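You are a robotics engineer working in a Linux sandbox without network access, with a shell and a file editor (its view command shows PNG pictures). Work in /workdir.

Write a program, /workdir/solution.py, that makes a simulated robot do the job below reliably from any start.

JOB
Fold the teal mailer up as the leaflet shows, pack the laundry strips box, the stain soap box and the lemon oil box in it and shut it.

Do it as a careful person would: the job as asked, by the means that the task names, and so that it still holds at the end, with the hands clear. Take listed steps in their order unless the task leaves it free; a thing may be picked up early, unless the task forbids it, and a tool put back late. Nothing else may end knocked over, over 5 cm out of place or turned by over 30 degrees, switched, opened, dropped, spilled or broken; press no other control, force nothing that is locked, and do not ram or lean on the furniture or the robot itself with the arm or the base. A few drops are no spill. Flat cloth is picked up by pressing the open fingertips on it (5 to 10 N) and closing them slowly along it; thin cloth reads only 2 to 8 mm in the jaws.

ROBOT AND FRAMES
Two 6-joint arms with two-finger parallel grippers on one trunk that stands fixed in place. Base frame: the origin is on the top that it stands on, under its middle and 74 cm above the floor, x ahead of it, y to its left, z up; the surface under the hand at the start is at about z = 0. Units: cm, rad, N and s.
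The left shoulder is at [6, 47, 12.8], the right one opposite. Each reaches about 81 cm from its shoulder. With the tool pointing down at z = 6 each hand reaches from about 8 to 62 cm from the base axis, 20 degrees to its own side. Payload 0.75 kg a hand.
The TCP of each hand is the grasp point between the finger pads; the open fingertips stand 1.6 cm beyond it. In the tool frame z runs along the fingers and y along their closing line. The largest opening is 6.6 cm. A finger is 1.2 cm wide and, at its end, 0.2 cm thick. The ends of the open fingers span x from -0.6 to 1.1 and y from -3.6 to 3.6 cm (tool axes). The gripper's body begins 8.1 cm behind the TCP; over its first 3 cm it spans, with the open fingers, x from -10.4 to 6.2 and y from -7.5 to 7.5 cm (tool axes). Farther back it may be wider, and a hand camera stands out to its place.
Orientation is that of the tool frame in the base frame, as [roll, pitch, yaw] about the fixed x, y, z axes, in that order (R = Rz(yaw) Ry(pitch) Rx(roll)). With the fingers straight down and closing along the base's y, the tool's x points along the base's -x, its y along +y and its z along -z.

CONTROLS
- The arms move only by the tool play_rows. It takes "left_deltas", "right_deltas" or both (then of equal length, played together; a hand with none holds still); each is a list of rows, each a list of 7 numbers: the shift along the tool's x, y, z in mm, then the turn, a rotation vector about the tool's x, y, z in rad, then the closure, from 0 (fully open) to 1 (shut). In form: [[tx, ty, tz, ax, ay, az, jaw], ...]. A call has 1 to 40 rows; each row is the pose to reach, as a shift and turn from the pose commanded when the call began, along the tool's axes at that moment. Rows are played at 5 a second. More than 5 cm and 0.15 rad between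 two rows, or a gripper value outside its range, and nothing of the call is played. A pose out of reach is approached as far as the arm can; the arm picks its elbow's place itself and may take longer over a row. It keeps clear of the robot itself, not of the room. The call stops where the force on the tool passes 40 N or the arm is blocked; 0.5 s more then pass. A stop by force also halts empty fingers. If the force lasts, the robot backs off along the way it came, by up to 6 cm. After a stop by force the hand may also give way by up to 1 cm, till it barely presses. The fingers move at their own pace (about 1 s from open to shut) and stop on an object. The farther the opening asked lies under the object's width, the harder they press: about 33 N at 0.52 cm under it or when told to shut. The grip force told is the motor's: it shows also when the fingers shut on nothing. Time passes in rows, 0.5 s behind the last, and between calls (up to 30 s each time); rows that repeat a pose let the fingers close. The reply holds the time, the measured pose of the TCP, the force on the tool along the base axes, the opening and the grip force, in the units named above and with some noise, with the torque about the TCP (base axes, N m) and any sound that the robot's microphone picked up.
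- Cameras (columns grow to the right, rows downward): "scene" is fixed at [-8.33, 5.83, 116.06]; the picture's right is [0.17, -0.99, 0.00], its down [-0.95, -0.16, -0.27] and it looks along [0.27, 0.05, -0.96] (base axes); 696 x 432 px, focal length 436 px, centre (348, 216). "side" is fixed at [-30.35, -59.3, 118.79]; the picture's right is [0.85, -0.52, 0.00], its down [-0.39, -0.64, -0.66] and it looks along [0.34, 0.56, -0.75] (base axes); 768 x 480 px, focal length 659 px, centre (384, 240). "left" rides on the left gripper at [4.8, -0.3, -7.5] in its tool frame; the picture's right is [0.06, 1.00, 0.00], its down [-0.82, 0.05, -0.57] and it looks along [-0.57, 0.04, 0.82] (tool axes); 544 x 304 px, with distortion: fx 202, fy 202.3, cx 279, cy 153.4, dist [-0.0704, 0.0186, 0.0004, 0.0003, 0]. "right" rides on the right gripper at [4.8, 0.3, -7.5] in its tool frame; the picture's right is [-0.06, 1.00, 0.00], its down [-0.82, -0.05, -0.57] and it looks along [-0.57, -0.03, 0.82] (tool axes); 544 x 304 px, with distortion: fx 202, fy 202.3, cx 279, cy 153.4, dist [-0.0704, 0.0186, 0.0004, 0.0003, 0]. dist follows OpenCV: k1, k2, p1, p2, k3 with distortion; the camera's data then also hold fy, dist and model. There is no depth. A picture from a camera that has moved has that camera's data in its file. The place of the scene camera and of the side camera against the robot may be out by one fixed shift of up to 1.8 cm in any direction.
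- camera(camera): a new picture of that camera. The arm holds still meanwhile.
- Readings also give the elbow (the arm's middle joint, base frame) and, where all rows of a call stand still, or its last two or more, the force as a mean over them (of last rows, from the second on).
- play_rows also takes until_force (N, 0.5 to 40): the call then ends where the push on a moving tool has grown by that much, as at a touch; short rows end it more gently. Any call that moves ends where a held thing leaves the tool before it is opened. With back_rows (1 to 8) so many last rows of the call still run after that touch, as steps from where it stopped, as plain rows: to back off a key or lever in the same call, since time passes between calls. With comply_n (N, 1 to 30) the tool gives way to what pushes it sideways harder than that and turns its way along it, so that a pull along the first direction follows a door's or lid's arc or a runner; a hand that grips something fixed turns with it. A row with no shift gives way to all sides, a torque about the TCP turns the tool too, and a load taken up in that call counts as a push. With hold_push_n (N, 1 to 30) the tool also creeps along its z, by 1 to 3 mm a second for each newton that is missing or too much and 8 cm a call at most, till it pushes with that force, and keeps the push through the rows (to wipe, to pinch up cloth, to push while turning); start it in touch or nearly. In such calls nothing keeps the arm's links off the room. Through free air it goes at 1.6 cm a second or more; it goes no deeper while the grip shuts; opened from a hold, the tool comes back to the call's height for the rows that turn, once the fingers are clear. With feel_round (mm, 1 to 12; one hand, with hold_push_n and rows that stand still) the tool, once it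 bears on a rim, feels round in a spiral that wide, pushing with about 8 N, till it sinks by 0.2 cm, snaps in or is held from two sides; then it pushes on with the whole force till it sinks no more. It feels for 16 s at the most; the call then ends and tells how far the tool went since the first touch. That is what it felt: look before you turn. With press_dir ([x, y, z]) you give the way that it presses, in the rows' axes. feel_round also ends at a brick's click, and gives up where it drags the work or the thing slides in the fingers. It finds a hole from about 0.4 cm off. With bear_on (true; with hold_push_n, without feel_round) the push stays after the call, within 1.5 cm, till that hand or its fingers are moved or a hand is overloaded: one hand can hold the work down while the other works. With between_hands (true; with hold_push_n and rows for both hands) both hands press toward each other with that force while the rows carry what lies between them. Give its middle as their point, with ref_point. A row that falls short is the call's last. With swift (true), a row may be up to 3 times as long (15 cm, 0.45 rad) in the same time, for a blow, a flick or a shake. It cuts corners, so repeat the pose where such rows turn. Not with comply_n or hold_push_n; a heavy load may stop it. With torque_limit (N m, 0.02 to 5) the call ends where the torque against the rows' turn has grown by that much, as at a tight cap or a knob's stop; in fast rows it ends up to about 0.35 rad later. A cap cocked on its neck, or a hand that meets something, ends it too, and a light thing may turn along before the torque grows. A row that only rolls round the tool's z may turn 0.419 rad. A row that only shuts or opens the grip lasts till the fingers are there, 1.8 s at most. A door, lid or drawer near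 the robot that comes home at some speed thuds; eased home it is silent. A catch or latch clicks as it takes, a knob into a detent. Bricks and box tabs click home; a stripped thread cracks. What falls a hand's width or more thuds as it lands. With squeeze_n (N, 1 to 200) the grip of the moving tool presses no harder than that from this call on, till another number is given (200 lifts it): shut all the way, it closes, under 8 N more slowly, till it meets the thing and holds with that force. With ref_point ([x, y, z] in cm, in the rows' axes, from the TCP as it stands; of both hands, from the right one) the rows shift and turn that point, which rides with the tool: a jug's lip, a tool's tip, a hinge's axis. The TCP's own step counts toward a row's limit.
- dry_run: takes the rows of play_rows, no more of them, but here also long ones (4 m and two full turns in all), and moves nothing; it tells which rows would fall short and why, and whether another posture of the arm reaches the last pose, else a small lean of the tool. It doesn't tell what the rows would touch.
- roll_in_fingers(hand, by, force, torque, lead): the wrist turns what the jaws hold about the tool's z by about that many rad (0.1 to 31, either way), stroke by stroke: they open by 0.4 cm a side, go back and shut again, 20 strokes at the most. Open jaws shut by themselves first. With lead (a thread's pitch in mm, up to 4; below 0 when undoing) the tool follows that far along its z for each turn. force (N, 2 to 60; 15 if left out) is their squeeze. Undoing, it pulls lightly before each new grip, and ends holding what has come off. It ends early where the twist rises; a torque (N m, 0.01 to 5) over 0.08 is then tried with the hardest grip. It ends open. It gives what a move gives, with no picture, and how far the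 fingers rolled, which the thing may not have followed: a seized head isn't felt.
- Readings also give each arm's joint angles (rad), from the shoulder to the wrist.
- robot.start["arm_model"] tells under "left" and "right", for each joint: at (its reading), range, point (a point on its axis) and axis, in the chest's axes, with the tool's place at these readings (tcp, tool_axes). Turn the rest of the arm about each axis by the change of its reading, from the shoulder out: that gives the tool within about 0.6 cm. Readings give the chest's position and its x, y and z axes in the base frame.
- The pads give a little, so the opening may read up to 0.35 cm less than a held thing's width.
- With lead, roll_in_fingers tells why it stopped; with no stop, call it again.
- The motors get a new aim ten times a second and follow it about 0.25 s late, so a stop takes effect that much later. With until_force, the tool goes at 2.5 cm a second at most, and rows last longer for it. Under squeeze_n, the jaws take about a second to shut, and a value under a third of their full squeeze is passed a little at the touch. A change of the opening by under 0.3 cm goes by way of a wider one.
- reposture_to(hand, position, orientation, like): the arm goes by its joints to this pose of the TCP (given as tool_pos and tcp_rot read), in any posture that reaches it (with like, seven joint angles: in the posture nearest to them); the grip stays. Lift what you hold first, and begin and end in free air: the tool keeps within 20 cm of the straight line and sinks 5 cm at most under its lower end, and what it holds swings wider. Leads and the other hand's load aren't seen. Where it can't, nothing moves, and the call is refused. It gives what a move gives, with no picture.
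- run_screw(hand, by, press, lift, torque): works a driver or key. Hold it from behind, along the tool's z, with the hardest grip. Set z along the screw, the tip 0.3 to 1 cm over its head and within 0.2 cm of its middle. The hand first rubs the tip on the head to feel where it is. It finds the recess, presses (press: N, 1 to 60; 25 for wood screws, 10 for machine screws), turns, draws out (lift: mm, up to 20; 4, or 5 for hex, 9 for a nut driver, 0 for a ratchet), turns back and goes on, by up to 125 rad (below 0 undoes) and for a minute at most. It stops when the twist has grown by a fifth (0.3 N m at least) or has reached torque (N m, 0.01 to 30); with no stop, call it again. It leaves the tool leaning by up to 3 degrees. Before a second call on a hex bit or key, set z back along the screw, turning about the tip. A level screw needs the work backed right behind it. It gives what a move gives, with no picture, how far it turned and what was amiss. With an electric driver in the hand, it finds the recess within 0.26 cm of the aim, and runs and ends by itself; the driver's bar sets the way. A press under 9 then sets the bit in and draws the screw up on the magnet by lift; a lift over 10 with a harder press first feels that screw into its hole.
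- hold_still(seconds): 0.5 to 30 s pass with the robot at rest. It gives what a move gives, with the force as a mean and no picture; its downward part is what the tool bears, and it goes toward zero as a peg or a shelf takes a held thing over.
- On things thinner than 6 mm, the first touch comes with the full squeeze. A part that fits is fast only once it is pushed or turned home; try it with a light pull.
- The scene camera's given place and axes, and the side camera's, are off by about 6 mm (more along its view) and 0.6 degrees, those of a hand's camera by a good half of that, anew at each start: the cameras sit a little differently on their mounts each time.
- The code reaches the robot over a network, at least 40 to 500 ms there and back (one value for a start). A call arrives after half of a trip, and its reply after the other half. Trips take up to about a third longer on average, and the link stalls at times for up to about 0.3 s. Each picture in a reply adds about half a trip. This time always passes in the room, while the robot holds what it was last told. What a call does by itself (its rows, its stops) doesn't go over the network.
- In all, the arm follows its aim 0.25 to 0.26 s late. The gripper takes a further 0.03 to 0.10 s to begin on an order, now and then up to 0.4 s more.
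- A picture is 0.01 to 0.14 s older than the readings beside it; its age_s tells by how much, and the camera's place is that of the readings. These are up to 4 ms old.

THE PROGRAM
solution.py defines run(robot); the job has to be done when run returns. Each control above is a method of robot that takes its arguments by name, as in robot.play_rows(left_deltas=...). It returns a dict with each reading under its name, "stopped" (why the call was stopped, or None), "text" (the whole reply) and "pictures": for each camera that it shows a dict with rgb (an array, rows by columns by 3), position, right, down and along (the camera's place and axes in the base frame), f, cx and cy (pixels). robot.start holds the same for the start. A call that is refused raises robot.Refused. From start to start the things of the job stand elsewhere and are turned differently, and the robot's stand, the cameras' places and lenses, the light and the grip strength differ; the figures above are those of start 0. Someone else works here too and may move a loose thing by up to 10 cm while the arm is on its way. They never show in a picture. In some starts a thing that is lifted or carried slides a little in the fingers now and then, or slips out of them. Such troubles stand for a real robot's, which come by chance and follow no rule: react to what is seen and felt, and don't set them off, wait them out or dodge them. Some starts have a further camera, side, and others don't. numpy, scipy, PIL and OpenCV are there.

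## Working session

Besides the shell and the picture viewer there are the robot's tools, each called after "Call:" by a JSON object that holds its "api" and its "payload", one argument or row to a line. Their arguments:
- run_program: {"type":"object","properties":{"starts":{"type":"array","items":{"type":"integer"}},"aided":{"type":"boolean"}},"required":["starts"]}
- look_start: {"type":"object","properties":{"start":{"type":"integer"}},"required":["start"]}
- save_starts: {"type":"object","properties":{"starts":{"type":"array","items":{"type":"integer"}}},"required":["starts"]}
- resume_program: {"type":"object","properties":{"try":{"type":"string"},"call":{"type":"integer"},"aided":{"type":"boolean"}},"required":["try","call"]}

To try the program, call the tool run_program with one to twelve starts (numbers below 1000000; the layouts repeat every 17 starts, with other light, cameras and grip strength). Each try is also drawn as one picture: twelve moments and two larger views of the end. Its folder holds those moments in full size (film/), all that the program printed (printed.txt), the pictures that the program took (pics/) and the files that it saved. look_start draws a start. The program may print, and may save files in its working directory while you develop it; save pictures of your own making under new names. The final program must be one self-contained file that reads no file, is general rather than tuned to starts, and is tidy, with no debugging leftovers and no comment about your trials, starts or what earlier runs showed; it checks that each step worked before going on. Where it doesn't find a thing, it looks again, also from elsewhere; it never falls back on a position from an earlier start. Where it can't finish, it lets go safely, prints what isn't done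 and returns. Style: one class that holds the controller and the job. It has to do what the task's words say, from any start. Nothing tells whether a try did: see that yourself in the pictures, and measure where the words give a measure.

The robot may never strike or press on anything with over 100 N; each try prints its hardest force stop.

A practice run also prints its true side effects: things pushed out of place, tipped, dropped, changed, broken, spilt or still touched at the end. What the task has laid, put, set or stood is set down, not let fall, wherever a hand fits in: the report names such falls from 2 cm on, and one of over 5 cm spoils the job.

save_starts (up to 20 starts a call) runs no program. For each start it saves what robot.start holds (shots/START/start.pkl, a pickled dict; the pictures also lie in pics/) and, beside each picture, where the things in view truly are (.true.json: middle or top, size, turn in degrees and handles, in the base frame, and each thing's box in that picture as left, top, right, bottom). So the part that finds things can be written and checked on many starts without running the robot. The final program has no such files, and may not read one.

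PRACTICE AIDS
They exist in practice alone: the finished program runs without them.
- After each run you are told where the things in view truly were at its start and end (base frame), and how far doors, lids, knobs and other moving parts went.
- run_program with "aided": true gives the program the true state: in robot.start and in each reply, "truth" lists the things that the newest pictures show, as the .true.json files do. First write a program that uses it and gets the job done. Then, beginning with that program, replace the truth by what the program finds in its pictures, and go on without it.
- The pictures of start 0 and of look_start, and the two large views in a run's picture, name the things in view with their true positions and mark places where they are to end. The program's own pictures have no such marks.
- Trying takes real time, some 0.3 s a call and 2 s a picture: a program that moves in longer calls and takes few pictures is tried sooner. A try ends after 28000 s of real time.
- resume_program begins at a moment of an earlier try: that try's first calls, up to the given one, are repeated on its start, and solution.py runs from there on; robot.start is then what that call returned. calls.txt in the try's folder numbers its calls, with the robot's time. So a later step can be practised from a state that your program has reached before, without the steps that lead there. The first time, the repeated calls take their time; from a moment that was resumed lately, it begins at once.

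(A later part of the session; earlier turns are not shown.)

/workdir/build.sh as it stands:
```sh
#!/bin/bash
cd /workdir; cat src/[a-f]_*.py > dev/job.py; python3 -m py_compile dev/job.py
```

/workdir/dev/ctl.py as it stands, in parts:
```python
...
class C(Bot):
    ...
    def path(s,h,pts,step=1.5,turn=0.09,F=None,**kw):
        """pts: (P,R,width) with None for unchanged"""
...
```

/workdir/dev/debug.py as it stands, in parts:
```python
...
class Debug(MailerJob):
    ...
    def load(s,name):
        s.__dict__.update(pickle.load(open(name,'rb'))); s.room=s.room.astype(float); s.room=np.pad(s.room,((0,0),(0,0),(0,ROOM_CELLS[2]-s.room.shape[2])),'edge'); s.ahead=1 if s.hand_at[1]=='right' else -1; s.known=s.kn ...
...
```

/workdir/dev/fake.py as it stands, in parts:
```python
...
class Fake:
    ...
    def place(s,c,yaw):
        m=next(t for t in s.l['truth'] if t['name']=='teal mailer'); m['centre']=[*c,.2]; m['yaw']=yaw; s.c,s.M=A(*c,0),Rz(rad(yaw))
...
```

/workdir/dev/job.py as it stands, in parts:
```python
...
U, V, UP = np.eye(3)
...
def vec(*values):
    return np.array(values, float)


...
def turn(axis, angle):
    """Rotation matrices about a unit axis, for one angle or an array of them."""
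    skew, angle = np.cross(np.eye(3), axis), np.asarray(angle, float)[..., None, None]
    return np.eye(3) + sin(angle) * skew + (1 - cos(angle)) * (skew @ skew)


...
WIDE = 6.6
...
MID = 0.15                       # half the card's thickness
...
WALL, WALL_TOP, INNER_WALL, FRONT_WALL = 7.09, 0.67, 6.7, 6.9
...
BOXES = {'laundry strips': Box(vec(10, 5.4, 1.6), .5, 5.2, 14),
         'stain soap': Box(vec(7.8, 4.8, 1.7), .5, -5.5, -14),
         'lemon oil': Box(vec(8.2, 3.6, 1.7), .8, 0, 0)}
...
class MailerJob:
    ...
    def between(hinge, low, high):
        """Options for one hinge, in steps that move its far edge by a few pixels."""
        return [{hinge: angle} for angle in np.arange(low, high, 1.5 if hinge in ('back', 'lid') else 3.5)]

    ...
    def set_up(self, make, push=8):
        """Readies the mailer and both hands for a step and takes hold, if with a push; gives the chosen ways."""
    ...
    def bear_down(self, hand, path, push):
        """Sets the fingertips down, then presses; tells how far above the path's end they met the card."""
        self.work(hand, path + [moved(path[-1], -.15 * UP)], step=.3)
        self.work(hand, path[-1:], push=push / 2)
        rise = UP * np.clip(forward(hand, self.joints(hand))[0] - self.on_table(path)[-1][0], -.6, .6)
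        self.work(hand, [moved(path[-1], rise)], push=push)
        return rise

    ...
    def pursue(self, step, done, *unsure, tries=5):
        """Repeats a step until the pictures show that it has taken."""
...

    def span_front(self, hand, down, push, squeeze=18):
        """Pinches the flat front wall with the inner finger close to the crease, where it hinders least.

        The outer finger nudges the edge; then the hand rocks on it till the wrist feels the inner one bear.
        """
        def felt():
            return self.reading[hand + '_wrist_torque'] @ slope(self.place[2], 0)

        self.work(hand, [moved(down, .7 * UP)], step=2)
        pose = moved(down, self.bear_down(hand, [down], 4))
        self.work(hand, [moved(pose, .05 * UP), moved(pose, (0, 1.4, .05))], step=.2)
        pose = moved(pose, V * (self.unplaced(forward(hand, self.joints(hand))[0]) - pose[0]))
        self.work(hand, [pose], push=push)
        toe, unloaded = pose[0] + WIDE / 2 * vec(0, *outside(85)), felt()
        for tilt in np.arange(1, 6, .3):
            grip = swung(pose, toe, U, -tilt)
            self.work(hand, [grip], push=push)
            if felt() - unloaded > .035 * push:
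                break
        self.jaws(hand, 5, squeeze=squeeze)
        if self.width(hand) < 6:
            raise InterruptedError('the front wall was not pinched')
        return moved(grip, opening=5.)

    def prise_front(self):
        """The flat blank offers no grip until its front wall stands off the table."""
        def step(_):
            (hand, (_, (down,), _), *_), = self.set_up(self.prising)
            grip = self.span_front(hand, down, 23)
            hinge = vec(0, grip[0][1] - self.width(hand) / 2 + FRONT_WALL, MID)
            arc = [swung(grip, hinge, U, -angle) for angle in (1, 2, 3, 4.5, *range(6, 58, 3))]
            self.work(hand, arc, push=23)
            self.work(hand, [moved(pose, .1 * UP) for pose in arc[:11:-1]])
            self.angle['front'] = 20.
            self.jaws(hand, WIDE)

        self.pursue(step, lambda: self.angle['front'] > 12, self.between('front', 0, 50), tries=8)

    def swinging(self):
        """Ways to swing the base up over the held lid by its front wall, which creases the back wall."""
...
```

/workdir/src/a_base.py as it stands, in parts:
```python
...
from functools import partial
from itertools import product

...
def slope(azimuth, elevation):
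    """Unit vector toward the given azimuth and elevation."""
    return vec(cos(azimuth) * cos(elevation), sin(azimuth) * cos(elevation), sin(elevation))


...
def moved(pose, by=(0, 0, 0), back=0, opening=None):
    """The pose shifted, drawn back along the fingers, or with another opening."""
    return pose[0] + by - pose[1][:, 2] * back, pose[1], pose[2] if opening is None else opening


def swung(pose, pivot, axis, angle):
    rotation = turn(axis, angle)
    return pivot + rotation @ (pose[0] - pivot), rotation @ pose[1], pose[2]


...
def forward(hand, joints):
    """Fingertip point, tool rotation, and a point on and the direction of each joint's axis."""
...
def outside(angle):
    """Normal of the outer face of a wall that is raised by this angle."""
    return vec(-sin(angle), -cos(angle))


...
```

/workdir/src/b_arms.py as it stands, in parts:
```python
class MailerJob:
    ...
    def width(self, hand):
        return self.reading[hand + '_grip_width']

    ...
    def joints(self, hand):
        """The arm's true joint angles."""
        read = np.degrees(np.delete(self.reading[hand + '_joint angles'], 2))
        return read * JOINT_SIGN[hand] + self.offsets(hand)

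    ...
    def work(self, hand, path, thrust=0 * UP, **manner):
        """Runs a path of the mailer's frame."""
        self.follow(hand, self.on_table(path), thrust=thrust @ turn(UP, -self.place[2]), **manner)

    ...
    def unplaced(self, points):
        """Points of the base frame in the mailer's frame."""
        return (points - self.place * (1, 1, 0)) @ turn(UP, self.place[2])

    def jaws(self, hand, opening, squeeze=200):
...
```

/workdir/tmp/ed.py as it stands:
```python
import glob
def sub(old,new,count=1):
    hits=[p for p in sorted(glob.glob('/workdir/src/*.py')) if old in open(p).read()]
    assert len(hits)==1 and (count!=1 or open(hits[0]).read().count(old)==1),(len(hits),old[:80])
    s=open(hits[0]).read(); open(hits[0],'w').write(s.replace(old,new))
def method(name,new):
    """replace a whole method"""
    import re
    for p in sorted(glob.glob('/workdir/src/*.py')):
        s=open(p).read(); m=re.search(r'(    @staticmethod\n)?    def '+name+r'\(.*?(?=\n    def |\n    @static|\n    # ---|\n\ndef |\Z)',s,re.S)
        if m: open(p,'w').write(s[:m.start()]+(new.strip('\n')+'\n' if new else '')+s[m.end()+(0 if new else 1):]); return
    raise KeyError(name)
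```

Call:
{"api": "run_program", "payload": {
  "starts": [11,12,4,1,10,13],
  "aided": true
}}

```text
start 11: the program ran to its end; ended at 300 s after 246 calls; force stops 0; side effects: none; picture: runs/082_start11/film.png
truly, at the start (base frame, cm): teal mailer middle [4.9, 18.8, 0.2], turned -85.0 degrees; laundry strips box middle [18.1, -20.0, 1.7], turned -95.0 degrees; teal mailer inside top [5.3, 18.9, 0.3], turned -85.0 degrees; stain soap box middle [9.0, -19.1, 1.8], turned -95.0 degrees; lemon oil box middle [0.6, -18.3, 1.8], turned -95.0 degrees; teal mailer tuck flap middle [33.9, 21.6, 0.2], turned to -0.0 degrees (shut 90.0, open 0.0); teal mailer lid middle [24.5, 20.7, 0.2], turned to -0.0 degrees (shut 90.0, open 0.0); teal mailer right lid wing middle [25.7, 8.9, 0.2], turned to 0.0 degrees (shut 90.0, open 0.0); teal mailer left lid wing middle [23.4, 32.5, 0.2], turned to 0.0 degrees (shut 90.0, open 0.0); teal mailer back wall middle [14.8, 19.8, 0.2], turned to -0.0 degrees (shut 90.0, open 0.0); teal mailer right back ear middle [15.8, 6.9, 0.2], turned to 0.0 degrees (shut 90.0, open 0.0); small black board middle [9.3, -19.1, 0.5], turned -95.0 degrees; teal mailer left back ear middle [13.4, 32.6, 0.2], turned to 0.0 degrees (shut 90.0, open 0.0); leaflet middle [55.6, 46.4, 13.3], turned -93.0 degrees; teal mailer right inner wall middle [6.9, -2.7, 0.2], turned to 0.0 degrees (shut 90.0, open 0.0); teal mailer right outer wall middle [6.2, 5.0, 0.2], turned to 0.0 degrees (shut 90.0, open 0.0)
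truly, at the end (base frame, cm): teal mailer middle [28.1, 10.7, 0.2], turned -100.0 degrees; laundry strips box middle [18.0, -20.7, 1.7], turned -97.0 degrees; teal mailer inside top [28.5, 10.7, 0.3], turned -100.0 degrees; stain soap box middle [9.0, -19.6, 1.8], turned -97.0 degrees; lemon oil box middle [0.6, -18.6, 1.8], turned -97.0 degrees; teal mailer left front ear middle [20.9, 25.0, 1.6], turned to 0.0 degrees (shut 90.0, open 0.0); teal mailer left outer wall middle [30.4, 24.5, 0.2], turned to 0.1 degrees (shut 90.0, open 0.0); teal mailer left wall top middle [31.1, 28.3, 0.2], turned to -0.0 degrees (shut 90.0, open 0.0); teal mailer left inner wall middle [31.7, 32.1, 0.2], turned to -0.0 degrees (shut 90.0, open 0.0); teal mailer front wall middle [18.6, 12.3, 1.6], turned to 24.2 degrees (shut 90.0, open 0.0); teal mailer left back ear middle [39.9, 21.8, 0.2], turned to 0.2 degrees (shut 90.0, open 0.0); teal mailer right wall top middle [25.2, -6.8, 0.2], turned to 0.1 degrees (shut 90.0, open 0.0); teal mailer right inner wall middle [24.5, -10.6, 0.2], turned to 0.2 degrees (shut 90.0, open 0.0); teal mailer right outer wall middle [25.8, -3.0, 0.2], turned to 0.2 degrees (shut 90.0, open 0.0); teal mailer right back ear middle [35.7, -3.6, 0.2], turned to 0.4 degrees (shut 90.0, open 0.0); teal mailer back wall middle [38.0, 9.1, 0.2], turned to -0.0 degrees (shut 90.0, open 0.0)
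truly, parts that move: teal mailer tuck flap turns from 90 (shut) to 0 (open) degrees: -0 at the start, -0 to -0 on the way, 0 at the end; teal mailer lid turns from 90 (shut) to 0 (open) degrees: -0 at the start, -0 to -0 on the way, -0 at the end; teal mailer right lid wing turns from 90 (shut) to 0 (open) degrees: 0 at the start, 0 to 0.2 on the way, 0.2 at the end; teal mailer left lid wing turns from 90 (shut) to 0 (open) degrees: 0 at the start, 0 to 0 on the way, 0 at the end; teal mailer back wall turns from 90 (shut) to 0 (open) degrees: -0 at the start, -0.1 to -0 on the way, -0 at the end; teal mailer right back ear turns from 90 (shut) to 0 (open) degrees: 0 at the start, 0 to 0.4 on the way, 0.4 at the end; teal mailer left back ear turns from 90 (shut) to 0 (open) degrees: 0 at the start, 0 to 0.2 on the way, 0.2 at the end; teal mailer right inner wall turns from 90 (shut) to 0 (open) degrees: 0 at the start, 0 to 0.4 on the way, 0.2 at the end

start 12: the program ran to its end; ended at 541 s after 347 calls; force stops 0; side effects: none; picture: runs/082_start12/film.png
truly, at the start (base frame, cm): teal mailer middle [0.8, 24.6, 0.2], turned -72.0 degrees; laundry strips box middle [1.0, -28.2, 1.7], turned 82.0 degrees; teal mailer inside top [1.2, 24.7, 0.3], turned -72.0 degrees; stain soap box middle [10.0, -29.4, 1.8], turned 82.0 degrees; lemon oil box middle [18.4, -30.6, 1.8], turned 82.0 degrees; leaflet middle [52.7, 54.1, 13.3], turned -95.0 degrees; teal mailer tuck flap middle [28.5, 33.7, 0.2], turned to -0.0 degrees (shut 90.0, open 0.0); orange t-shirt middle [28.6, 67.3, 3.1]; teal mailer left lid wing middle [15.9, 42.1, 0.2], turned to 0.0 degrees (shut 90.0, open 0.0); small black board middle [9.7, -29.4, 0.5], turned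 82.0 degrees; teal mailer lid middle [19.6, 30.8, 0.2], turned to -0.0 degrees (shut 90.0, open 0.0); teal mailer right lid wing middle [23.4, 19.5, 0.2], turned to 0.0 degrees (shut 90.0, open 0.0); teal mailer back wall middle [10.3, 27.7, 0.2], turned to -0.0 degrees (shut 90.0, open 0.0)
truly, at the end (base frame, cm): teal mailer middle [27.0, 8.3, 0.2], turned -74.0 degrees; laundry strips box middle [1.0, -28.2, 1.7], turned 82.0 degrees; teal mailer inside top [27.4, 8.4, 0.3], turned -74.0 degrees; stain soap box middle [10.0, -29.4, 1.8], turned 82.0 degrees; lemon oil box middle [18.4, -30.6, 1.8], turned 82.0 degrees; teal mailer left outer wall middle [23.1, 21.6, 0.2], turned to 0.0 degrees (shut 90.0, open 0.0); teal mailer left front ear middle [14.3, 17.9, 1.6], turned to 0.4 degrees (shut 90.0, open 0.0); teal mailer left wall top middle [22.0, 25.3, 0.2], turned to 0.0 degrees (shut 90.0, open 0.0); teal mailer left inner wall middle [21.0, 29.0, 0.2], turned to -0.0 degrees (shut 90.0, open 0.0); teal mailer left back ear middle [32.8, 23.4, 0.2], turned to 0.2 degrees (shut 90.0, open 0.0); teal mailer front wall middle [17.9, 5.6, 1.7], turned to 25.6 degrees (shut 90.0, open 0.0); teal mailer right wall top middle [32.1, -8.8, 0.2], turned to -0.1 degrees (shut 90.0, open 0.0); teal mailer right inner wall middle [33.1, -12.5, 0.2], turned to -0.0 degrees (shut 90.0, open 0.0); teal mailer right outer wall middle [31.0, -5.1, 0.2], turned to 0.1 degrees (shut 90.0, open 0.0); teal mailer right front ear middle [21.6, -6.8, 1.6], turned to 0.3 degrees (shut 90.0, open 0.0); teal mailer back wall middle [36.6, 11.1, 0.2], turned to -0.0 degrees (shut 90.0, open 0.0)
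truly, parts that move: teal mailer tuck flap turns from 90 (shut) to 0 (open) degrees: -0 at the start, -0 to -0 on the way, 0 at the end; teal mailer left lid wing turns from 90 (shut) to 0 (open) degrees: 0 at the start, 0 to 0.3 on the way, 0.3 at the end; teal mailer lid turns from 90 (shut) to 0 (open) degrees: -0 at the start, -0 to -0 on the way, -0 at the end; teal mailer right lid wing turns from 90 (shut) to 0 (open) degrees: 0 at the start, 0 to 0.2 on the way, 0.2 at the end; teal mailer back wall turns from 90 (shut) to 0 (open) degrees: -0 at the start, -0.2 to 0.1 on the way, -0 at the end; teal mailer right back ear turns from 90 (shut) to 0 (open) degrees: 0 at the start, 0 to 0.2 on the way, 0.2 at the end; teal mailer right outer wall turns from 90 (shut) to 0 (open) degrees: 0 at the start, 0 to 0.3 on the way, 0.1 at the end; teal mailer right wall top turns from 90 (shut) to 0 (open) degrees: 0 at the start, -0.1 to 0 on the way, -0.1 at the end

start 4: the program ran to its end; ended at 354 s after 247 calls; force stops 0; side effects: none; picture: runs/082_start4/film.png
truly, at the start (base frame, cm): teal mailer middle [10.0, 23.1, 0.2], turned -64.0 degrees; laundry strips box middle [16.9, -22.8, 1.7], turned 128.0 degrees; teal mailer inside top [10.4, 23.3, 0.3], turned -64.0 degrees; stain soap box middle [24.1, -17.3, 1.8], turned 128.0 degrees; lemon oil box middle [30.9, -12.1, 1.8], turned 128.0 degrees; small black board middle [23.9, -17.4, 0.5], turned 128.0 degrees; teal mailer right inner wall middle [19.4, 3.6, 0.2], turned to 0.0 degrees (shut 90.0, open 0.0); teal mailer right lid wing middle [33.0, 21.0, 0.2], turned to 0.0 degrees (shut 90.0, open 0.0); teal mailer right back ear middle [24.5, 15.8, 0.2], turned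 to 0.0 degrees (shut 90.0, open 0.0); teal mailer right wall top middle [17.8, 7.1, 0.2], turned to 0.0 degrees (shut 90.0, open 0.0); teal mailer lid middle [27.8, 31.7, 0.2], turned to -0.0 degrees (shut 90.0, open 0.0); teal mailer back wall middle [19.0, 27.4, 0.2], turned to -0.0 degrees (shut 90.0, open 0.0); teal mailer right outer wall middle [16.1, 10.6, 0.2], turned to 0.0 degrees (shut 90.0, open 0.0); teal mailer tuck flap middle [36.3, 35.8, 0.2], turned to -0.0 degrees (shut 90.0, open 0.0); teal mailer right front ear middle [6.8, 7.2, 0.2], turned to -0.0 degrees (shut 90.0, open 0.0); teal mailer left lid wing middle [22.7, 42.4, 0.2], turned to 0.0 degrees (shut 90.0, open 0.0)
truly, at the end (base frame, cm): teal mailer middle [26.6, 19.1, 0.2], turned -74.0 degrees; laundry strips box middle [17.1, -23.2, 1.7], turned 122.0 degrees; teal mailer inside top [27.0, 19.2, 0.3], turned -74.0 degrees; stain soap box middle [24.8, -18.3, 1.8], turned 123.0 degrees; lemon oil box middle [31.9, -13.7, 1.8], turned 123.0 degrees; teal mailer right outer wall middle [30.5, 5.7, 0.2], turned to 0.0 degrees (shut 90.0, open 0.0); teal mailer right front ear middle [21.1, 4.1, 1.6], turned to 0.3 degrees (shut 90.0, open 0.0); teal mailer right wall top middle [31.6, 2.0, 0.2], turned to -0.0 degrees (shut 90.0, open 0.0); teal mailer left back ear middle [32.5, 34.2, 0.2], turned to 0.3 degrees (shut 90.0, open 0.0); teal mailer left outer wall middle [22.8, 32.4, 0.2], turned to 0.2 degrees (shut 90.0, open 0.0); teal mailer left wall top middle [21.7, 36.2, 0.2], turned to -0.1 degrees (shut 90.0, open 0.0); teal mailer right inner wall middle [32.7, -1.7, 0.2], turned to 0.0 degrees (shut 90.0, open 0.0); teal mailer left inner wall middle [20.6, 39.8, 0.2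], turned to -0.2 degrees (shut 90.0, open 0.0); teal mailer right back ear middle [39.7, 9.4, 0.2], turned to 0.2 degrees (shut 90.0, open 0.0); teal mailer left front ear middle [13.9, 28.8, 1.6], turned to 0.6 degrees (shut 90.0, open 0.0); teal mailer front wall middle [17.4, 16.4, 1.6], turned to 24.7 degrees (shut 90.0, open 0.0)
truly, parts that move: teal mailer right inner wall turns from 90 (shut) to 0 (open) degrees: 0 at the start, 0 to 0.3 on the way, 0 at the end; teal mailer right lid wing turns from 90 (shut) to 0 (open) degrees: 0 at the start, 0 to 0.2 on the way, 0.2 at the end; teal mailer right back ear turns from 90 (shut) to 0 (open) degrees: 0 at the start, 0 to 0.2 on the way, 0.2 at the end; teal mailer right wall top turns from 90 (shut) to 0 (open) degrees: 0 at the start, 0 to 0.3 on the way, -0 at the end; teal mailer lid turns from 90 (shut) to 0 (open) degrees: -0 at the start, -0 to -0 on the way, 0 at the end; teal mailer back wall turns from 90 (shut) to 0 (open) degrees: -0 at the start, -0.2 to 0.1 on the way, -0 at the end; teal mailer right outer wall turns from 90 (shut) to 0 (open) degrees: 0 at the start, 0 to 0.2 on the way, 0 at the end; teal mailer tuck flap turns from 90 (shut) to 0 (open) degrees: -0 at the start, -0 to -0 on the way, -0 at the end

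start 1: the program ran to its end; ended at 399 s after 284 calls; force stops 0; side effects: none; picture: runs/082_start1/film.png
truly, at the start (base frame, cm): teal mailer middle [10.0, -22.6, 0.2], turned 87.0 degrees; laundry strips box middle [5.9, 29.0, 1.7], turned -11.0 degrees; teal mailer inside top [9.6, -22.5, 0.3], turned 87.0 degrees; stain soap box middle [4.1, 20.1, 1.8], turned -11.0 degrees; lemon oil box middle [2.4, 11.8, 1.8], turned -11.0 degrees; teal mailer front wall middle [19.9, -23.0, 0.2], turned to 0.0 degrees (shut 90.0, open 0.0); teal mailer right front ear middle [20.4, -10.2, 0.2], turned to 0.0 degrees (shut 90.0, open 0.0); teal mailer right inner wall middle [11.0, -1.0, 0.2], turned to 0.0 degrees (shut 90.0, open 0.0); teal mailer right wall top middle [10.9, -4.8, 0.2], turned to 0.0 degrees (shut 90.0, open 0.0); teal mailer right outer wall middle [10.7, -8.7, 0.2], turned to 0.0 degrees (shut 90.0, open 0.0); teal mailer left front ear middle [19.2, -35.9, 0.2], turned to -0.0 degrees (shut 90.0, open 0.0); small black board middle [4.2, 20.4, 0.5], turned -11.0 degrees; teal mailer left outer wall middle [9.3, -36.4, 0.2], turned to 0.0 degrees (shut 90.0, open 0.0); teal mailer right back ear middle [0.8, -9.2, 0.2], turned to 0.0 degrees (shut 90.0, open 0.0); teal mailer back wall middle [0.0, -22.1, 0.2], turned to -0.0 degrees (shut 90.0, open 0.0)
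truly, at the end (base frame, cm): teal mailer middle [-25.4, -14.2, 0.2], turned 73.0 degrees; laundry strips box middle [5.9, 29.3, 1.7], turned -11.0 degrees; teal mailer inside top [-25.7, -14.1, 0.3], turned 73.0 degrees; stain soap box middle [4.1, 20.3, 1.8], turned -11.0 degrees; lemon oil box middle [2.5, 12.0, 1.8], turned -11.0 degrees; teal mailer left front ear middle [-20.1, -29.4, 1.5], turned to 0.0 degrees (shut 90.0, open 0.0); teal mailer front wall middle [-16.2, -17.1, 1.5], turned to 23.3 degrees (shut 90.0, open 0.0); teal mailer left outer wall middle [-29.5, -27.5, 0.2], turned to 0.1 degrees (shut 90.0, open 0.0); teal mailer left wall top middle [-30.7, -31.2, 0.2], turned to -0.0 degrees (shut 90.0, open 0.0); teal mailer left inner wall middle [-31.8, -34.9, 0.2], turned to -0.0 degrees (shut 90.0, open 0.0); teal mailer right back ear middle [-30.9, 1.0, 0.2], turned to 0.1 degrees (shut 90.0, open 0.0); teal mailer right wall top middle [-20.1, 2.8, 0.2], turned to -0.1 degrees (shut 90.0, open 0.0); teal mailer right inner wall middle [-18.9, 6.4, 0.2], turned to -0.1 degrees (shut 90.0, open 0.0); teal mailer right outer wall middle [-21.2, -1.0, 0.2], turned to 0.1 degrees (shut 90.0, open 0.0); teal mailer left back ear middle [-38.6, -23.6, 0.2], turned to 0.1 degrees (shut 90.0, open 0.0); teal mailer right lid wing middle [-40.7, 3.0, 0.2], turned to 0.3 degrees (shut 90.0, open 0.0)
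truly, parts that move: teal mailer front wall turns from 90 (shut) to 0 (open) degrees: 0 at the start, 0 to 56.4 on the way, 23.3 at the end; teal mailer right front ear turns from 90 (shut) to 0 (open) degrees: 0 at the start, 0 to 0.2 on the way, 0.1 at the end; teal mailer right inner wall turns from 90 (shut) to 0 (open) degrees: 0 at the start, -0.1 to 0.1 on the way, -0.1 at the end; teal mailer right wall top turns from 90 (shut) to 0 (open) degrees: 0 at the start, -0.1 to 0 on the way, -0.1 at the end; teal mailer right outer wall turns from 90 (shut) to 0 (open) degrees: 0 at the start, 0 to 0.1 on the way, 0.1 at the end; teal mailer left front ear turns from 90 (shut) to 0 (open) degrees: -0 at the start, -0 to -0 on the way, 0 at the end; teal mailer left outer wall turns from 90 (shut) to 0 (open) degrees: 0 at the start, 0 to 0.1 on the way, 0.1 at the end; teal mailer right back ear turns from 90 (shut) to 0 (open) degrees: 0 at the start, 0 to 0.1 on the way, 0.1 at the end

start 10: the program ran to its end; ended at 338 s after 239 calls; force stops 0; side effects: none; picture: runs/082_start10/film.png
truly, at the start (base frame, cm): teal mailer middle [14.0, 18.4, 0.2], turned -109.0 degrees; laundry strips box middle [8.8, -20.2, 1.7], turned 90.0 degrees; teal mailer inside top [14.4, 18.3, 0.3], turned -109.0 degrees; stain soap box middle [17.9, -20.1, 1.8], turned 90.0 degrees; lemon oil box middle [26.4, -20.1, 1.8], turned 90.0 degrees; teal mailer lid middle [32.7, 12.0, 0.2], turned to -0.0 degrees (shut 90.0, open 0.0); teal mailer tuck flap middle [41.6, 8.9, 0.2], turned to -0.0 degrees (shut 90.0, open 0.0); teal mailer back wall middle [23.4, 15.2, 0.2], turned to -0.0 degrees (shut 90.0, open 0.0); teal mailer left lid wing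 middle [36.6, 23.2, 0.2], turned to 0.0 degrees (shut 90.0, open 0.0); teal mailer right lid wing middle [28.8, 0.8, 0.2], turned to 0.0 degrees (shut 90.0, open 0.0); teal mailer left back ear middle [27.5, 27.4, 0.2], turned to 0.0 degrees (shut 90.0, open 0.0); teal mailer right back ear middle [19.1, 3.1, 0.2], turned to 0.0 degrees (shut 90.0, open 0.0); small black board middle [17.6, -20.1, 0.5], turned 90.0 degrees; teal mailer left outer wall middle [18.5, 31.6, 0.2], turned to 0.0 degrees (shut 90.0, open 0.0); teal mailer right outer wall middle [9.5, 5.3, 0.2], turned to 0.0 degrees (shut 90.0, open 0.0); teal mailer left wall top middle [19.8, 35.3, 0.2], turned to 0.0 degrees (shut 90.0, open 0.0)
truly, at the end (base frame, cm): teal mailer middle [27.9, 14.7, 0.2], turned -111.0 degrees; laundry strips box middle [8.8, -20.2, 1.7], turned 90.0 degrees; teal mailer inside top [28.3, 14.6, 0.3], turned -111.0 degrees; stain soap box middle [17.9, -20.1, 1.8], turned 90.0 degrees; lemon oil box middle [26.4, -20.1, 1.8], turned 90.0 degrees; teal mailer left front ear middle [23.7, 30.2, 1.5], turned to 0.0 degrees (shut 90.0, open 0.0); teal mailer left wall top middle [34.4, 31.3, 0.2], turned to -0.1 degrees (shut 90.0, open 0.0); teal mailer left inner wall middle [35.8, 34.9, 0.2], turned to -0.1 degrees (shut 90.0, open 0.0); teal mailer left outer wall middle [33.0, 27.7, 0.2], turned to 0.2 degrees (shut 90.0, open 0.0); teal mailer right back ear middle [32.4, -0.8, 0.2], turned to 0.3 degrees (shut 90.0, open 0.0); teal mailer right wall top middle [21.5, -1.9, 0.2], turned to -0.0 degrees (shut 90.0, open 0.0); teal mailer right inner wall middle [20.1, -5.4, 0.2], turned to -0.0 degrees (shut 90.0, open 0.0); teal mailer right outer wall middle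 [22.9, 1.8, 0.2], turned to 0.0 degrees (shut 90.0, open 0.0); teal mailer right lid wing middle [42.1, -3.5, 0.2], turned to 0.2 degrees (shut 90.0, open 0.0); teal mailer left back ear middle [41.8, 23.2, 0.2], turned to 0.1 degrees (shut 90.0, open 0.0); teal mailer front wall middle [19.0, 18.2, 1.6], turned to 23.4 degrees (shut 90.0, open 0.0)
truly, parts that move: teal mailer lid turns from 90 (shut) to 0 (open) degrees: -0 at the start, -0 to -0 on the way, 0 at the end; teal mailer tuck flap turns from 90 (shut) to 0 (open) degrees: -0 at the start, -0 to -0 on the way, 0 at the end; teal mailer back wall turns from 90 (shut) to 0 (open) degrees: -0 at the start, -0.1 to -0 on the way, -0 at the end; teal mailer left lid wing turns from 90 (shut) to 0 (open) degrees: 0 at the start, 0 to 0 on the way, 0 at the end; teal mailer right lid wing turns from 90 (shut) to 0 (open) degrees: 0 at the start, 0 to 0.2 on the way, 0.2 at the end; teal mailer left back ear turns from 90 (shut) to 0 (open) degrees: 0 at the start, 0 to 0.1 on the way, 0.1 at the end; teal mailer right back ear turns from 90 (shut) to 0 (open) degrees: 0 at the start, 0 to 0.3 on the way, 0.3 at the end; teal mailer left outer wall turns from 90 (shut) to 0 (open) degrees: 0 at the start, 0 to 0.2 on the way, 0.2 at the end

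start 13: the program ran to its end; ended at 388 s after 244 calls; force stops 0; side effects: none; picture: runs/082_start13/film.png
truly, at the start (base frame, cm): teal mailer middle [11.2, 21.4, 0.2], turned -81.0 degrees; laundry strips box middle [1.9, -29.4, 1.7], turned 99.0 degrees; teal mailer inside top [11.6, 21.5, 0.3], turned -81.0 degrees; stain soap box middle [10.9, -27.9, 1.8], turned 99.0 degrees; lemon oil box middle [19.3, -26.5, 1.8], turned 99.0 degrees; teal mailer right lid wing middle [32.6, 12.7, 0.2], turned to 0.0 degrees (shut 90.0, open 0.0); teal mailer right back ear middle [22.9, 10.2, 0.2], turned to 0.0 degrees (shut 90.0, open 0.0); teal mailer right inner wall middle [14.5, 0.1, 0.2], turned to 0.0 degrees (shut 90.0, open 0.0); teal mailer lid middle [30.8, 24.4, 0.2], turned to -0.0 degrees (shut 90.0, open 0.0); teal mailer right wall top middle [13.9, 3.8, 0.2], turned to 0.0 degrees (shut 90.0, open 0.0); teal mailer right outer wall middle [13.3, 7.7, 0.2], turned to 0.0 degrees (shut 90.0, open 0.0); teal mailer tuck flap middle [40.1, 25.8, 0.2], turned to -0.0 degrees (shut 90.0, open 0.0); teal mailer back wall middle [21.1, 22.9, 0.2], turned to -0.0 degrees (shut 90.0, open 0.0); small black board middle [10.6, -27.9, 0.5], turned 99.0 degrees; teal mailer right front ear middle [3.5, 7.2, 0.2], turned to -0.0 degrees (shut 90.0, open 0.0); teal mailer left lid wing middle [29.0, 36.1, 0.2], turned to 0.0 degrees (shut 90.0, open 0.0)
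truly, at the end (base frame, cm): teal mailer middle [27.9, 13.3, 0.2], turned -84.0 degrees; laundry strips box middle [1.9, -29.4, 1.7], turned 99.0 degrees; teal mailer inside top [28.3, 13.3, 0.3], turned -84.0 degrees; stain soap box middle [10.9, -27.9, 1.8], turned 99.0 degrees; lemon oil box middle [19.3, -26.5, 1.8], turned 99.0 degrees; teal mailer left outer wall middle [26.5, 27.1, 0.2], turned to 0.1 degrees (shut 90.0, open 0.0); teal mailer left wall top middle [26.1, 31.0, 0.2], turned to -0.1 degrees (shut 90.0, open 0.0); teal mailer left front ear middle [17.2, 25.1, 1.6], turned to 0.0 degrees (shut 90.0, open 0.0); teal mailer left inner wall middle [25.7, 34.8, 0.2], turned to -0.1 degrees (shut 90.0, open 0.0); teal mailer left back ear middle [36.4, 27.1, 0.2], turned to 0.2 degrees (shut 90.0, open 0.0); teal mailer front wall middle [18.4, 12.3, 1.7], turned to 25.7 degrees (shut 90.0, open 0.0); teal mailer right wall top middle [29.8, -4.4, 0.2], turned to -0.1 degrees (shut 90.0, open 0.0); teal mailer right inner wall middle [30.2, -8.2, 0.2], turned to 0.0 degrees (shut 90.0, open 0.0); teal mailer right outer wall middle [29.4, -0.6, 0.2], turned to 0.1 degrees (shut 90.0, open 0.0); teal mailer right back ear middle [39.0, 1.5, 0.2], turned to 0.3 degrees (shut 90.0, open 0.0); teal mailer back wall middle [37.9, 14.3, 0.2], turned to -0.0 degrees (shut 90.0, open 0.0)
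truly, parts that move: teal mailer right lid wing turns from 90 (shut) to 0 (open) degrees: 0 at the start, 0 to 0.1 on the way, 0.1 at the end; teal mailer right back ear turns from 90 (shut) to 0 (open) degrees: 0 at the start, 0 to 0.3 on the way, 0.3 at the end; teal mailer right inner wall turns from 90 (shut) to 0 (open) degrees: 0 at the start, 0 to 0 on the way, 0 at the end; teal mailer lid turns from 90 (shut) to 0 (open) degrees: -0 at the start, -0 to -0 on the way, -0 at the end; teal mailer right wall top turns from 90 (shut) to 0 (open) degrees: 0 at the start, -0.1 to 0 on the way, -0.1 at the end; teal mailer right outer wall turns from 90 (shut) to 0 (open) degrees: 0 at the start, 0 to 0.1 on the way, 0.1 at the end; teal mailer tuck flap turns from 90 (shut) to 0 (open) degrees: -0 at the start, -0 to -0 on the way, 0 at the end; teal mailer back wall turns from 90 (shut) to 0 (open) degrees: -0 at the start, -0.1 to -0 on the way, -0 at the end
```

```bash
cd /workdir; for r in runs/082_start*; do echo $r; grep -E "STOP|REFUSED|tight|slid|afresh|Traceback|Error:" $r/log.txt | cut -c1-130 | head -6; awk '/== 1/,0' $r/log.txt | grep -v "glance\|plan" | cut -c1-150; done
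```

```text
runs/082_start1
15   tight transit right -1.7
19   tight transit right -1.2
40   tight transit left -2.6
48    slid [  9.97 -22.43  87.83] -> [-13.58 -17.37  57.26] for [-21.5  -15.    87.83]
67    slid [-13.58 -17.37  57.26] -> [-22.02   3.7   76.11] for [-26.5    7.5   57.26]
86    slid [-22.02   3.7   76.11] -> [-20.94 -16.03  71.87] for [-21.5  -17.5   76.11]
120 == 1
142 23 18 pushed 0.63 lean 1.9 [0.0 w6.47 g17 f22 t0.9] [14.4 w6.48 g18 f23 t1.0]
164 23 14 pushed 0.76 lean 1.6 [0.0 w6.47 g14 f25 t0.4] [0.1 w5.91 g0 f18 t0.6]
185 23 22 pushed 0.73 lean 1.9 [0.1 w6.50 g18 f22 t0.9] [14.5 w6.50 g19 f22 t1.1]
205 23 26 pushed 0.76 lean 2.2 [0.1 w6.23 g22 f22 t0.7] [14.4 w6.23 g21 f21 t1.0]
226 17 18 pushed 0.76 lean 1.9 [0.2 w6.33 g18 f17 t0.6] [14.8 w6.33 g17 f17 t0.9]
246 17 22 pushed 0.63 lean 2.2 [0.2 w6.38 g18 f17 t0.6] [15.1 w6.31 g18 f17 t0.9]
256 look -24.6,-15.1,74 off 0.2,0.5,-1 
284 look -25.6,-14.7,73 off 0.2,0.5,-0 F=23/23
284 cpu 24
runs/082_start10
43    slid [  13.68   18.52 -108.65] -> [  22.06   17.01 -108.94] for [  23.5    17.5  -108.65]
76 == 1
97 23 18 pushed 0.63 lean 2.2 [0.1 w6.41 g16 f22 t0.8] [14.4 w6.41 g16 f24 t1.1]
118 23 14 pushed 0.67 lean 1.9 [0.1 w6.46 g13 f23 t0.9] [14.8 w6.46 g13 f23 t1.0]
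139 23 22 pushed 0.63 lean 1.9 [0.2 w6.46 g19 f22 t0.9] [14.6 w6.45 g18 f25 t1.0]
160 23 26 pushed 0.67 lean 1.9 [0.5 w6.14 g20 f22 t0.8] [14.9 w6.13 g20 f22 t1.0]
181 17 18 pushed 0.67 lean 1.9 [0.1 w6.42 g16 f15 t0.6] [14.8 w6.42 g16 f18 t0.9]
201 17 22 pushed 0.67 lean 2.2 [0.1 w6.38 g18 f17 t0.6] [14.4 w6.07 g20 f17 t0.9]
211 look 26.7,15.2,-111 off 0.4,-0.1,-0 
239 look 27.6,14.9,-111 off 0.3,-0.2,0 F=22/23
239 cpu 17
runs/082_start11
40    slid [  4.82  18.67 -84.46] -> [ 21.88  11.5  -98.26] for [ 36.     2.5  -84.46]
75 == 1
98 23 18 pushed 0.92 lean 1.6 [0.0 w6.53 g16 f20 t0.7] [14.4 w6.52 g16 f20 t1.0]
119 23 14 pushed 0.82 lean 1.9 [0.0 w6.50 g13 f24 t0.5] [14.3 w6.49 g12 f19 t1.0]
141 23 22 pushed 0.81 lean 1.6 [0.3 w6.52 g18 f20 t0.9] [14.5 w6.51 g18 f22 t1.0]
163 23 26 pushed 0.81 lean 1.6 [0.3 w6.35 g20 f21 t0.9] [14.7 w6.35 g20 f21 t1.0]
185 17 18 pushed 0.81 lean 1.6 [0.2 w6.38 g15 f14 t0.7] [15.1 w6.37 g17 f16 t0.8]
207 17 22 pushed 0.90 lean 1.6 [0.3 w6.25 g19 f18 t0.6] [14.9 w6.06 g19 f17 t0.9]
217 look 27.3,10.9,-100 off -0.1,0.1,0 
246 look 28.2,10.7,-99 off -0.1,-0.0,-1 F=23/24
246 cpu 17
runs/082_start12
45    slid [  1.37  24.22 -71.92] -> [ 18.63  11.93 -72.32] for [ 23.5   10.   -71.92]
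221    slid [ 25.12  13.25 -75.8 ] -> [ 25.27  10.63 -74.95] for [ 26.   10.  -75.8]
292    slid [ 27.    11.16 -74.72] -> [ 25.83   7.74 -73.92] for [ 26.     7.5  -74.72]
81 == 1
101 23 18 pushed 0.92 lean 2.5 [0.0 w6.50 g16 f18 t0.7] [14.4 w6.50 g15 f13 t0.6]
121 23 14 pushed 0.98 lean 2.2 [0.3 w6.45 g13 f16 t0.7] [14.8 w6.45 g13 f17 t0.9]
138 23 22 Error the front wall was not pinched [0.4 w5.53 g11 f16 t0.6]
156 23 26 Error the front wall was not pinched [0.1 w5.54 g14 f14 t0.4]
176 17 18 pushed 0.80 lean 2.5 [0.3 w6.22 g17 f16 t0.6] [0.0 w4.99 g0 f8 t0.2]
193 17 22 Error the front wall was not pinched [0.1 w5.82 g19 f20 t0.8]
204 look 25.1,13.3,-76 off -0.3,0.3,1 
213    hold r [0.  2.  0.3] [-0.5  -0.01 -0.87] w 0.01 F [-0. -1.  2.]
221 look 25.3,10.6,-75 off -0.4,0.4,-0 
221    slid [ 25.12  13.25 -75.8 ] -> [ 25.27  10.63 -74.95] for [ 26.   10.  -75.8]
248 look 26.2,10.9,-75 off -0.3,0.4,1 
275 look 27.0,11.2,-75 off -0.3,0.4,1 
284    hold r [0.  2.  0.3] [-0.43  0.25 -0.87] w 0.0 F [0. 1. 4.]
292 look 25.8,7.7,-74 off -0.3,0.4,1 
292    slid [ 27.    11.16 -74.72] -> [ 25.83   7.74 -73.92] for [ 26.     7.5  -74.72]
320 look 26.4,7.8,-74 off -0.3,0.3,-0 
347 look 27.4,7.9,-74 off -0.4,0.4,0 F=25/26
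347 cpu 30
runs/082_start13
40    slid [ 11.06  21.26 -81.27] -> [ 21.04  13.37 -81.91] for [ 23.5   12.5  -81.27]
92    slid [ 21.17  13.43 -81.81] -> [ 22.6  12.5 -81.5] for [ 23.5   12.5  -81.81]
75 == 1
84    hold l [0.  2.  0.3] [-0.25 -0.43 -0.87] w 0.01 F [ 0. -0.  3.]
92 look 22.6,12.5,-82 off 0.1,0.1,-0 
92    slid [ 21.17  13.43 -81.81] -> [ 22.6  12.5 -81.5] for [ 23.5   12.5  -81.81]
112 23 18 pushed 0.69 lean 2.5 [0.1 w6.52 g16 f31 t1.0] [14.7 w6.51 g15 f22 t1.1]
131 23 14 pushed 0.69 lean 2.5 [0.1 w6.49 g11 f29 t0.7] [14.7 w6.48 g13 f26 t1.2]
150 23 22 pushed 0.81 lean 2.5 [0.1 w6.52 g18 f28 t0.6] [14.8 w6.52 g18 f23 t1.1]
169 23 26 pushed 0.69 lean 2.5 [0.1 w6.43 g22 f24 t1.0] [14.7 w6.20 g23 f22 t1.0]
188 17 18 pushed 0.81 lean 2.5 [0.0 w6.44 g16 f19 t0.4] [14.7 w6.43 g16 f18 t1.0]
208 17 22 pushed 0.71 lean 2.2 [0.1 w6.50 g18 f20 t0.8] [14.7 w6.50 g18 f20 t1.0]
218 look 27.0,13.0,-83 off 0.1,0.1,0 
244 look 27.8,13.2,-84 off 0.1,0.1,-0 F=26/26
244 cpu 20
runs/082_start4
23   REFUSED reposture_to it found no way there; nothing moved
25   REFUSED reposture_to it found no way there; nothing moved
27   REFUSED reposture_to it found no way there; nothing moved
43   tight transit right -1.6
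48    slid [ 10.16  23.06 -63.42] -> [ 21.88  17.41 -68.58] for [ 28.5   15.   -63.42]
69   tight transit right -2.3
87 == 1
107 23 18 pushed 0.45 lean 2.5 [0.0 w6.48 g15 f18 t0.6] [13.2 w6.46 g14 f11 t0.4]
128 23 14 pushed 0.82 lean 1.9 [0.2 w6.53 g12 f19 t0.9] [14.7 w6.52 g12 f19 t1.0]
147 23 22 Error the front wall was not pinched [0.2 w5.86 g20 f20 t0.8]
169 23 26 pushed 0.00 lean 1.9 [0.1 w6.48 g22 f21 t0.9] [14.9 w5.89 g20 f17 t0.9]
189 17 18 pushed 0.00 lean 2.2 [0.1 w6.51 g16 f21 t0.8] [14.4 w5.79 g21 f15 t0.8]
207 17 22 Error the front wall was not pinched [0.8 w5.66 g16 f17 t0.7]
218 look 25.8,19.0,-73 off -0.0,-0.1,-0 
247 look 26.7,19.2,-74 off -0.1,-0.1,-0 F=24/25
247 cpu 18
```

```bash
cd /workdir; cat > tmp/p.py <<'E'
from ed import *
method('span_front','''    def bear(self, hand, path, push):
        """Runs a path pressing down; gives the push to ask for next, so that about 26 N are truly felt."""
        self.work(hand, path, push=push)
        return np.clip(push + .7 * (26 - self.reading[hand + '_force'][2]), 16, 42)

    def span_front(self, hand, down):
        """Pinches the flat front wall with the inner finger close to the crease, where it hinders least.

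        The outer finger nudges the edge; then the hand rocks on it till the wrist feels the inner one bear.
        Gives the pose of the pinch and its push.
        """
        def torque():
            return self.reading[hand + '_wrist_torque'] @ slope(self.place[2], 0)

        self.work(hand, [moved(down, .7 * UP)], step=2)
        pose = moved(down, self.bear_down(hand, [down], 4))
        self.work(hand, [moved(pose, .05 * UP), moved(pose, (0, 1.3, .05))], step=.2)
        pose = moved(pose, V * (self.unplaced(forward(hand, self.joints(hand))[0]) - pose[0]))
        push = self.bear(hand, [pose], self.bear(hand, [pose], 20))
        toe, leaning = pose[0] + WIDE / 2 * vec(0, *outside(85)), torque()
        for tilt in np.arange(1, 6, .3):
            grip = swung(pose, toe, U, -tilt)
            push = self.bear(hand, [grip], push)
            if torque() > leaning + .9:
                break
        self.jaws(hand, 5, squeeze=18)
        if self.width(hand) < 6:
            raise InterruptedError('the front wall was not pinched')
        return moved(grip, opening=5.), push
''')
method('prise_front','''    def prise_front(self):
        """The flat blank offers no grip until its front wall stands off the table."""
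        def step(_):
            (hand, (_, (down,), _), *_), = self.set_up(self.prising)
            grip, push = self.span_front(hand, down)
            hinge = vec(0, grip[0][1] - self.width(hand) / 2 + FRONT_WALL, MID)
            arc = [swung(grip, hinge, U, -angle) for angle in (1, 2, 3, 4.5, *range(6, 58, 3))]
            for first, last in pairwise((0, 2, 4, 6, 8, 10, 13, 17, 22)):
                push = self.bear(hand, arc[first:last], push)
            self.work(hand, [moved(pose, .1 * UP) for pose in arc[:11:-1]])
            self.angle['front'] = 23.
            self.jaws(hand, WIDE)

        self.pursue(step, lambda: self.angle['front'] > 12, self.between('front', 0, 50), tries=8)
''')
sub('from itertools import product','from itertools import pairwise, product')
E
cd tmp && python p.py && cd .. && ./build.sh; python --version; for r in runs/0{68,69,70,71,72,73}_start*; do echo $r $(grep -oE "w[RL]=[-0-9/]+" $r/log.txt | tr '\n' ' ') $(grep -oE "(Lid|Tk)=[-0-9/]+" $r/log.txt | tail -4| tr '\n' ' '); done; grep -h "  box" runs/073_start{3,14}/log.txt | cut -c1-130 | tail -24
```

```text
Python 3.13.15
runs/068_start1 wR=-6/0 wR=9/11 wR=94/94 wL=101/97 Lid=76/55 Tk=82/36 Lid=84/55 Tk=87/36
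runs/068_start3
runs/068_start4
runs/068_start5 wR=11/13 wR=96/96 wL=97/96 Tk=87/34 Tk=41/41 Lid=89/55 Tk=89/32
runs/068_start6 Lid=-8/2 Lid=-6/2 Lid=-5/2 Tk=6/0
runs/068_start7 wL=6/0 wL=6/0 wL=-6/0 wR=94/94 wL=94/94 Tk=69/70 Lid=91/92 Tk=86/88
runs/069_start5
runs/070_start4
runs/071_start5
runs/072_start5
runs/073_start11
runs/073_start12
runs/073_start14 wR=96/95 wL=105/102 Tk=-10/0 Tk=70/71 Lid=92/80 Tk=88/96
runs/073_start16
runs/073_start3 wL=-7/0 wL=-8 wL=-3/0 wR=8/0 wR=7/0 wR=13/15 wR=102/102 wL=100/102 Tk=73/70 Lid=2/7 Lid=90/83 Tk=90/95
runs/073_start4
runs/073_start8
runs/073_start9
568   box laundry strips right [ 26.44  -7.48 157.5    2.5 ] 0.93 off [   0.46    0.18 -180.5     0.  ]
570   box laundry strips right [ 26.32  -7.36 158.     2.5 ] 0.85 off [   0.58    0.06 -181.      0.  ]
578   box laundry strips right [41.75 -9.88  0.5  12.07] 0.64 off [ 0.65  0.18 -0.5   0.73]
586   box laundry strips right [ 43.78 -11.22   1.     1.9 ] 0.79 off [ 0.52  0.02  0.   -0.  ]
597   box stain soap right [ 23.08 -15.96 157.     1.7 ] 0.92 off [   0.52    0.16 -181.      0.9 ]
599   box stain soap right [ 23.08 -15.96 157.     1.7 ] 0.90 off [   0.52    0.16 -181.      0.9 ]
607   box stain soap right [41.3  -2.64  0.   11.54] 0.27 off [   0.5     0.24 -180.      0.66]
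615   box stain soap right [43.35 -1.37  2.    2.  ] 0.85 off [   0.45    0.07 -181.      0.  ]
626   box lemon oil right [ 19.6  -23.68 157.     2.6 ] 0.95 off [   0.6     0.18 -181.      0.  ]
628   box lemon oil right [ 19.48 -23.68 157.     2.6 ] 0.93 off [   0.72    0.18 -181.      0.  ]
636   box lemon oil right [41.01 -6.24  0.   12.37] 0.46 off [   0.39    0.14 -180.      0.63]
644   box lemon oil right [43.15 -5.9   0.    2.  ] 0.92 off [   0.55    0.1  -180.      0.  ]
466   box laundry strips right [ 23.2 -23.2  19.5   2.5] 0.82 off [   0.5   -0.1 -179.5    0. ]
468   box laundry strips right [ 23.2 -23.2  19.5   2.5] 0.94 off [   0.5   -0.1 -179.5    0. ]
477   box laundry strips right [41.81 -2.77  1.   11.77] 0.73 off [ 0.39 -0.13  0.    0.73]
485   box laundry strips right [43.45 -4.26  0.5   1.9 ] 0.87 off [ 0.45 -0.14 -0.5  -0.  ]
513   box stain soap right [ 20.04 -14.64  19.5    2.6 ] 0.92 off [   0.56   -0.06 -179.5     0.  ]
515   box stain soap right [ 20.04 -14.64  19.5    2.6 ] 0.88 off [   0.56   -0.06 -179.5     0.  ]
524   box stain soap right [40.88  3.52 15.   10.77] 0.22 off [ 0.52 -0.12  0.    0.43]
532   box stain soap right [42.09  5.25 14.    2.  ] 0.68 off [ 0.41 -0.05  0.    0.  ]
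543   box lemon oil right [17.32 -6.52 20.    2.6 ] 0.93 off [   0.48   -0.18 -180.      0.  ]
545   box lemon oil right [17.32 -6.52 20.    2.6 ] 0.85 off [   0.48   -0.18 -180.      0.  ]
553   box lemon oil right [41.94 -0.32 14.5  12.18] 0.58 off [   0.46   -0.08 -180.5     0.72]
561   box lemon oil right [43.46  0.25 15.    2.  ] 0.94 off [   0.54   -0.05 -180.      0.  ]
```

```bash
cd /workdir; cat > tmp/bx.py <<'E'
import sys,pickle; sys.path.insert(0,'/workdir/dev')
from job import *
for run in sys.argv[1:]:
    _,_,calls=pickle.load(open(f'/workdir/runs/{run}/records.pkl','rb')); T={}; last=None
    for c in calls:
        now={t['name']:t for t in c['reading'].get('truth') or []}; T.update(now)
        if 'teal mailer' not in now: continue
        m=T['teal mailer']; out=[]
        for n in BOXES:
            t=now.get(n+' box')
            if t:
                p=(vec(*t['centre'])-m['centre'])@turn(UP,m['yaw'])
                if abs(p[0])<10 and abs(p[1])<7 and t['centre'][2]<3: out.append(f"{n[:4]} {p[0]:.1f},{p[1]:.1f},{t['centre'][2]:.1f} {(t['yaw']-m['yaw'])%180-90:.0f}")
        if len(out)==3: last=c['n'],out
    print(run,last)
E
python tmp/bx.py 068_start1 068_start5 068_start7 073_start14 073_start3; cat > tmp/w.py <<'E'
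import sys,pickle
_,_,calls=pickle.load(open(f'/workdir/runs/{sys.argv[1]}/records.pkl','rb'))
for side in('right','left'):
    out=[]
    for c in calls:
        for t in c['reading'].get('truth') or []:
            if t['name']==f'teal mailer {side} lid wing' and t['now']>60 and (not out or abs(out[-1][1]-t['now'])>.7): out.append((c['n'],t['now'],round(c['reading']['time_s'],1),c['reading']['left_grip_width'],c['reading']['right_grip_width']))
    print(side,out[:7])
E
for r in 068_start7 073_start14 073_start3; do python tmp/w.py $r; done
```

```text
068_start1 (975, ['laun 5.8,0.0,1.1 1', 'stai -5.8,0.1,1.2 0', 'lemo -0.1,0.0,1.2 0'])
068_start5 (777, ['laun 5.8,0.2,1.1 0', 'stai -6.4,0.2,1.2 -2', 'lemo -0.3,0.1,1.2 0'])
068_start7 (670, ['laun 5.3,0.5,1.1 1', 'stai -5.3,0.4,1.2 1', 'lemo -0.2,0.5,1.2 1'])
073_start14 (741, ['laun 5.5,0.4,1.1 1', 'stai -5.6,0.2,1.2 0', 'lemo -0.3,0.4,1.2 0'])
073_start3 (846, ['laun 4.7,1.0,1.1 0', 'stai -5.6,0.8,1.2 1', 'lemo -0.6,0.5,1.2 0'])
right [(572, 172.0, 893.3, 0.83, 0.72), (574, 141.1, 896.2, 0.83, 6.57), (576, 94.5, 898.8, 0.83, 6.56)]
left [(621, 172.0, 965.0, 0.73, 0.84), (623, 139.5, 967.9, 6.56, 0.84), (625, 94.3, 970.6, 6.56, 0.84)]
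right [(647, 172.0, 1055.8, 0.88, 0.81), (649, 141.3, 1059.0, 0.87, 6.62), (651, 95.0, 1061.7, 0.87, 6.62)]
left [(692, 172.0, 1124.7, 0.8, 0.86), (694, 140.4, 1133.0, 6.59, 0.86), (696, 102.2, 1135.6, 6.58, 0.86), (736, 103.2, 1197.6, 6.6, 6.56), (737, 102.0, 1199.5, 6.6, 6.56)]
right [(740, 172.0, 1380.4, 0.88, 0.76), (742, 142.7, 1388.7, 0.88, 6.6), (744, 102.0, 1391.8, 0.88, 6.6)]
left [(790, 172.0, 1475.0, 0.73, 0.84), (792, 140.1, 1483.6, 6.62, 0.84), (794, 102.1, 1486.8, 6.62, 0.84)]
```

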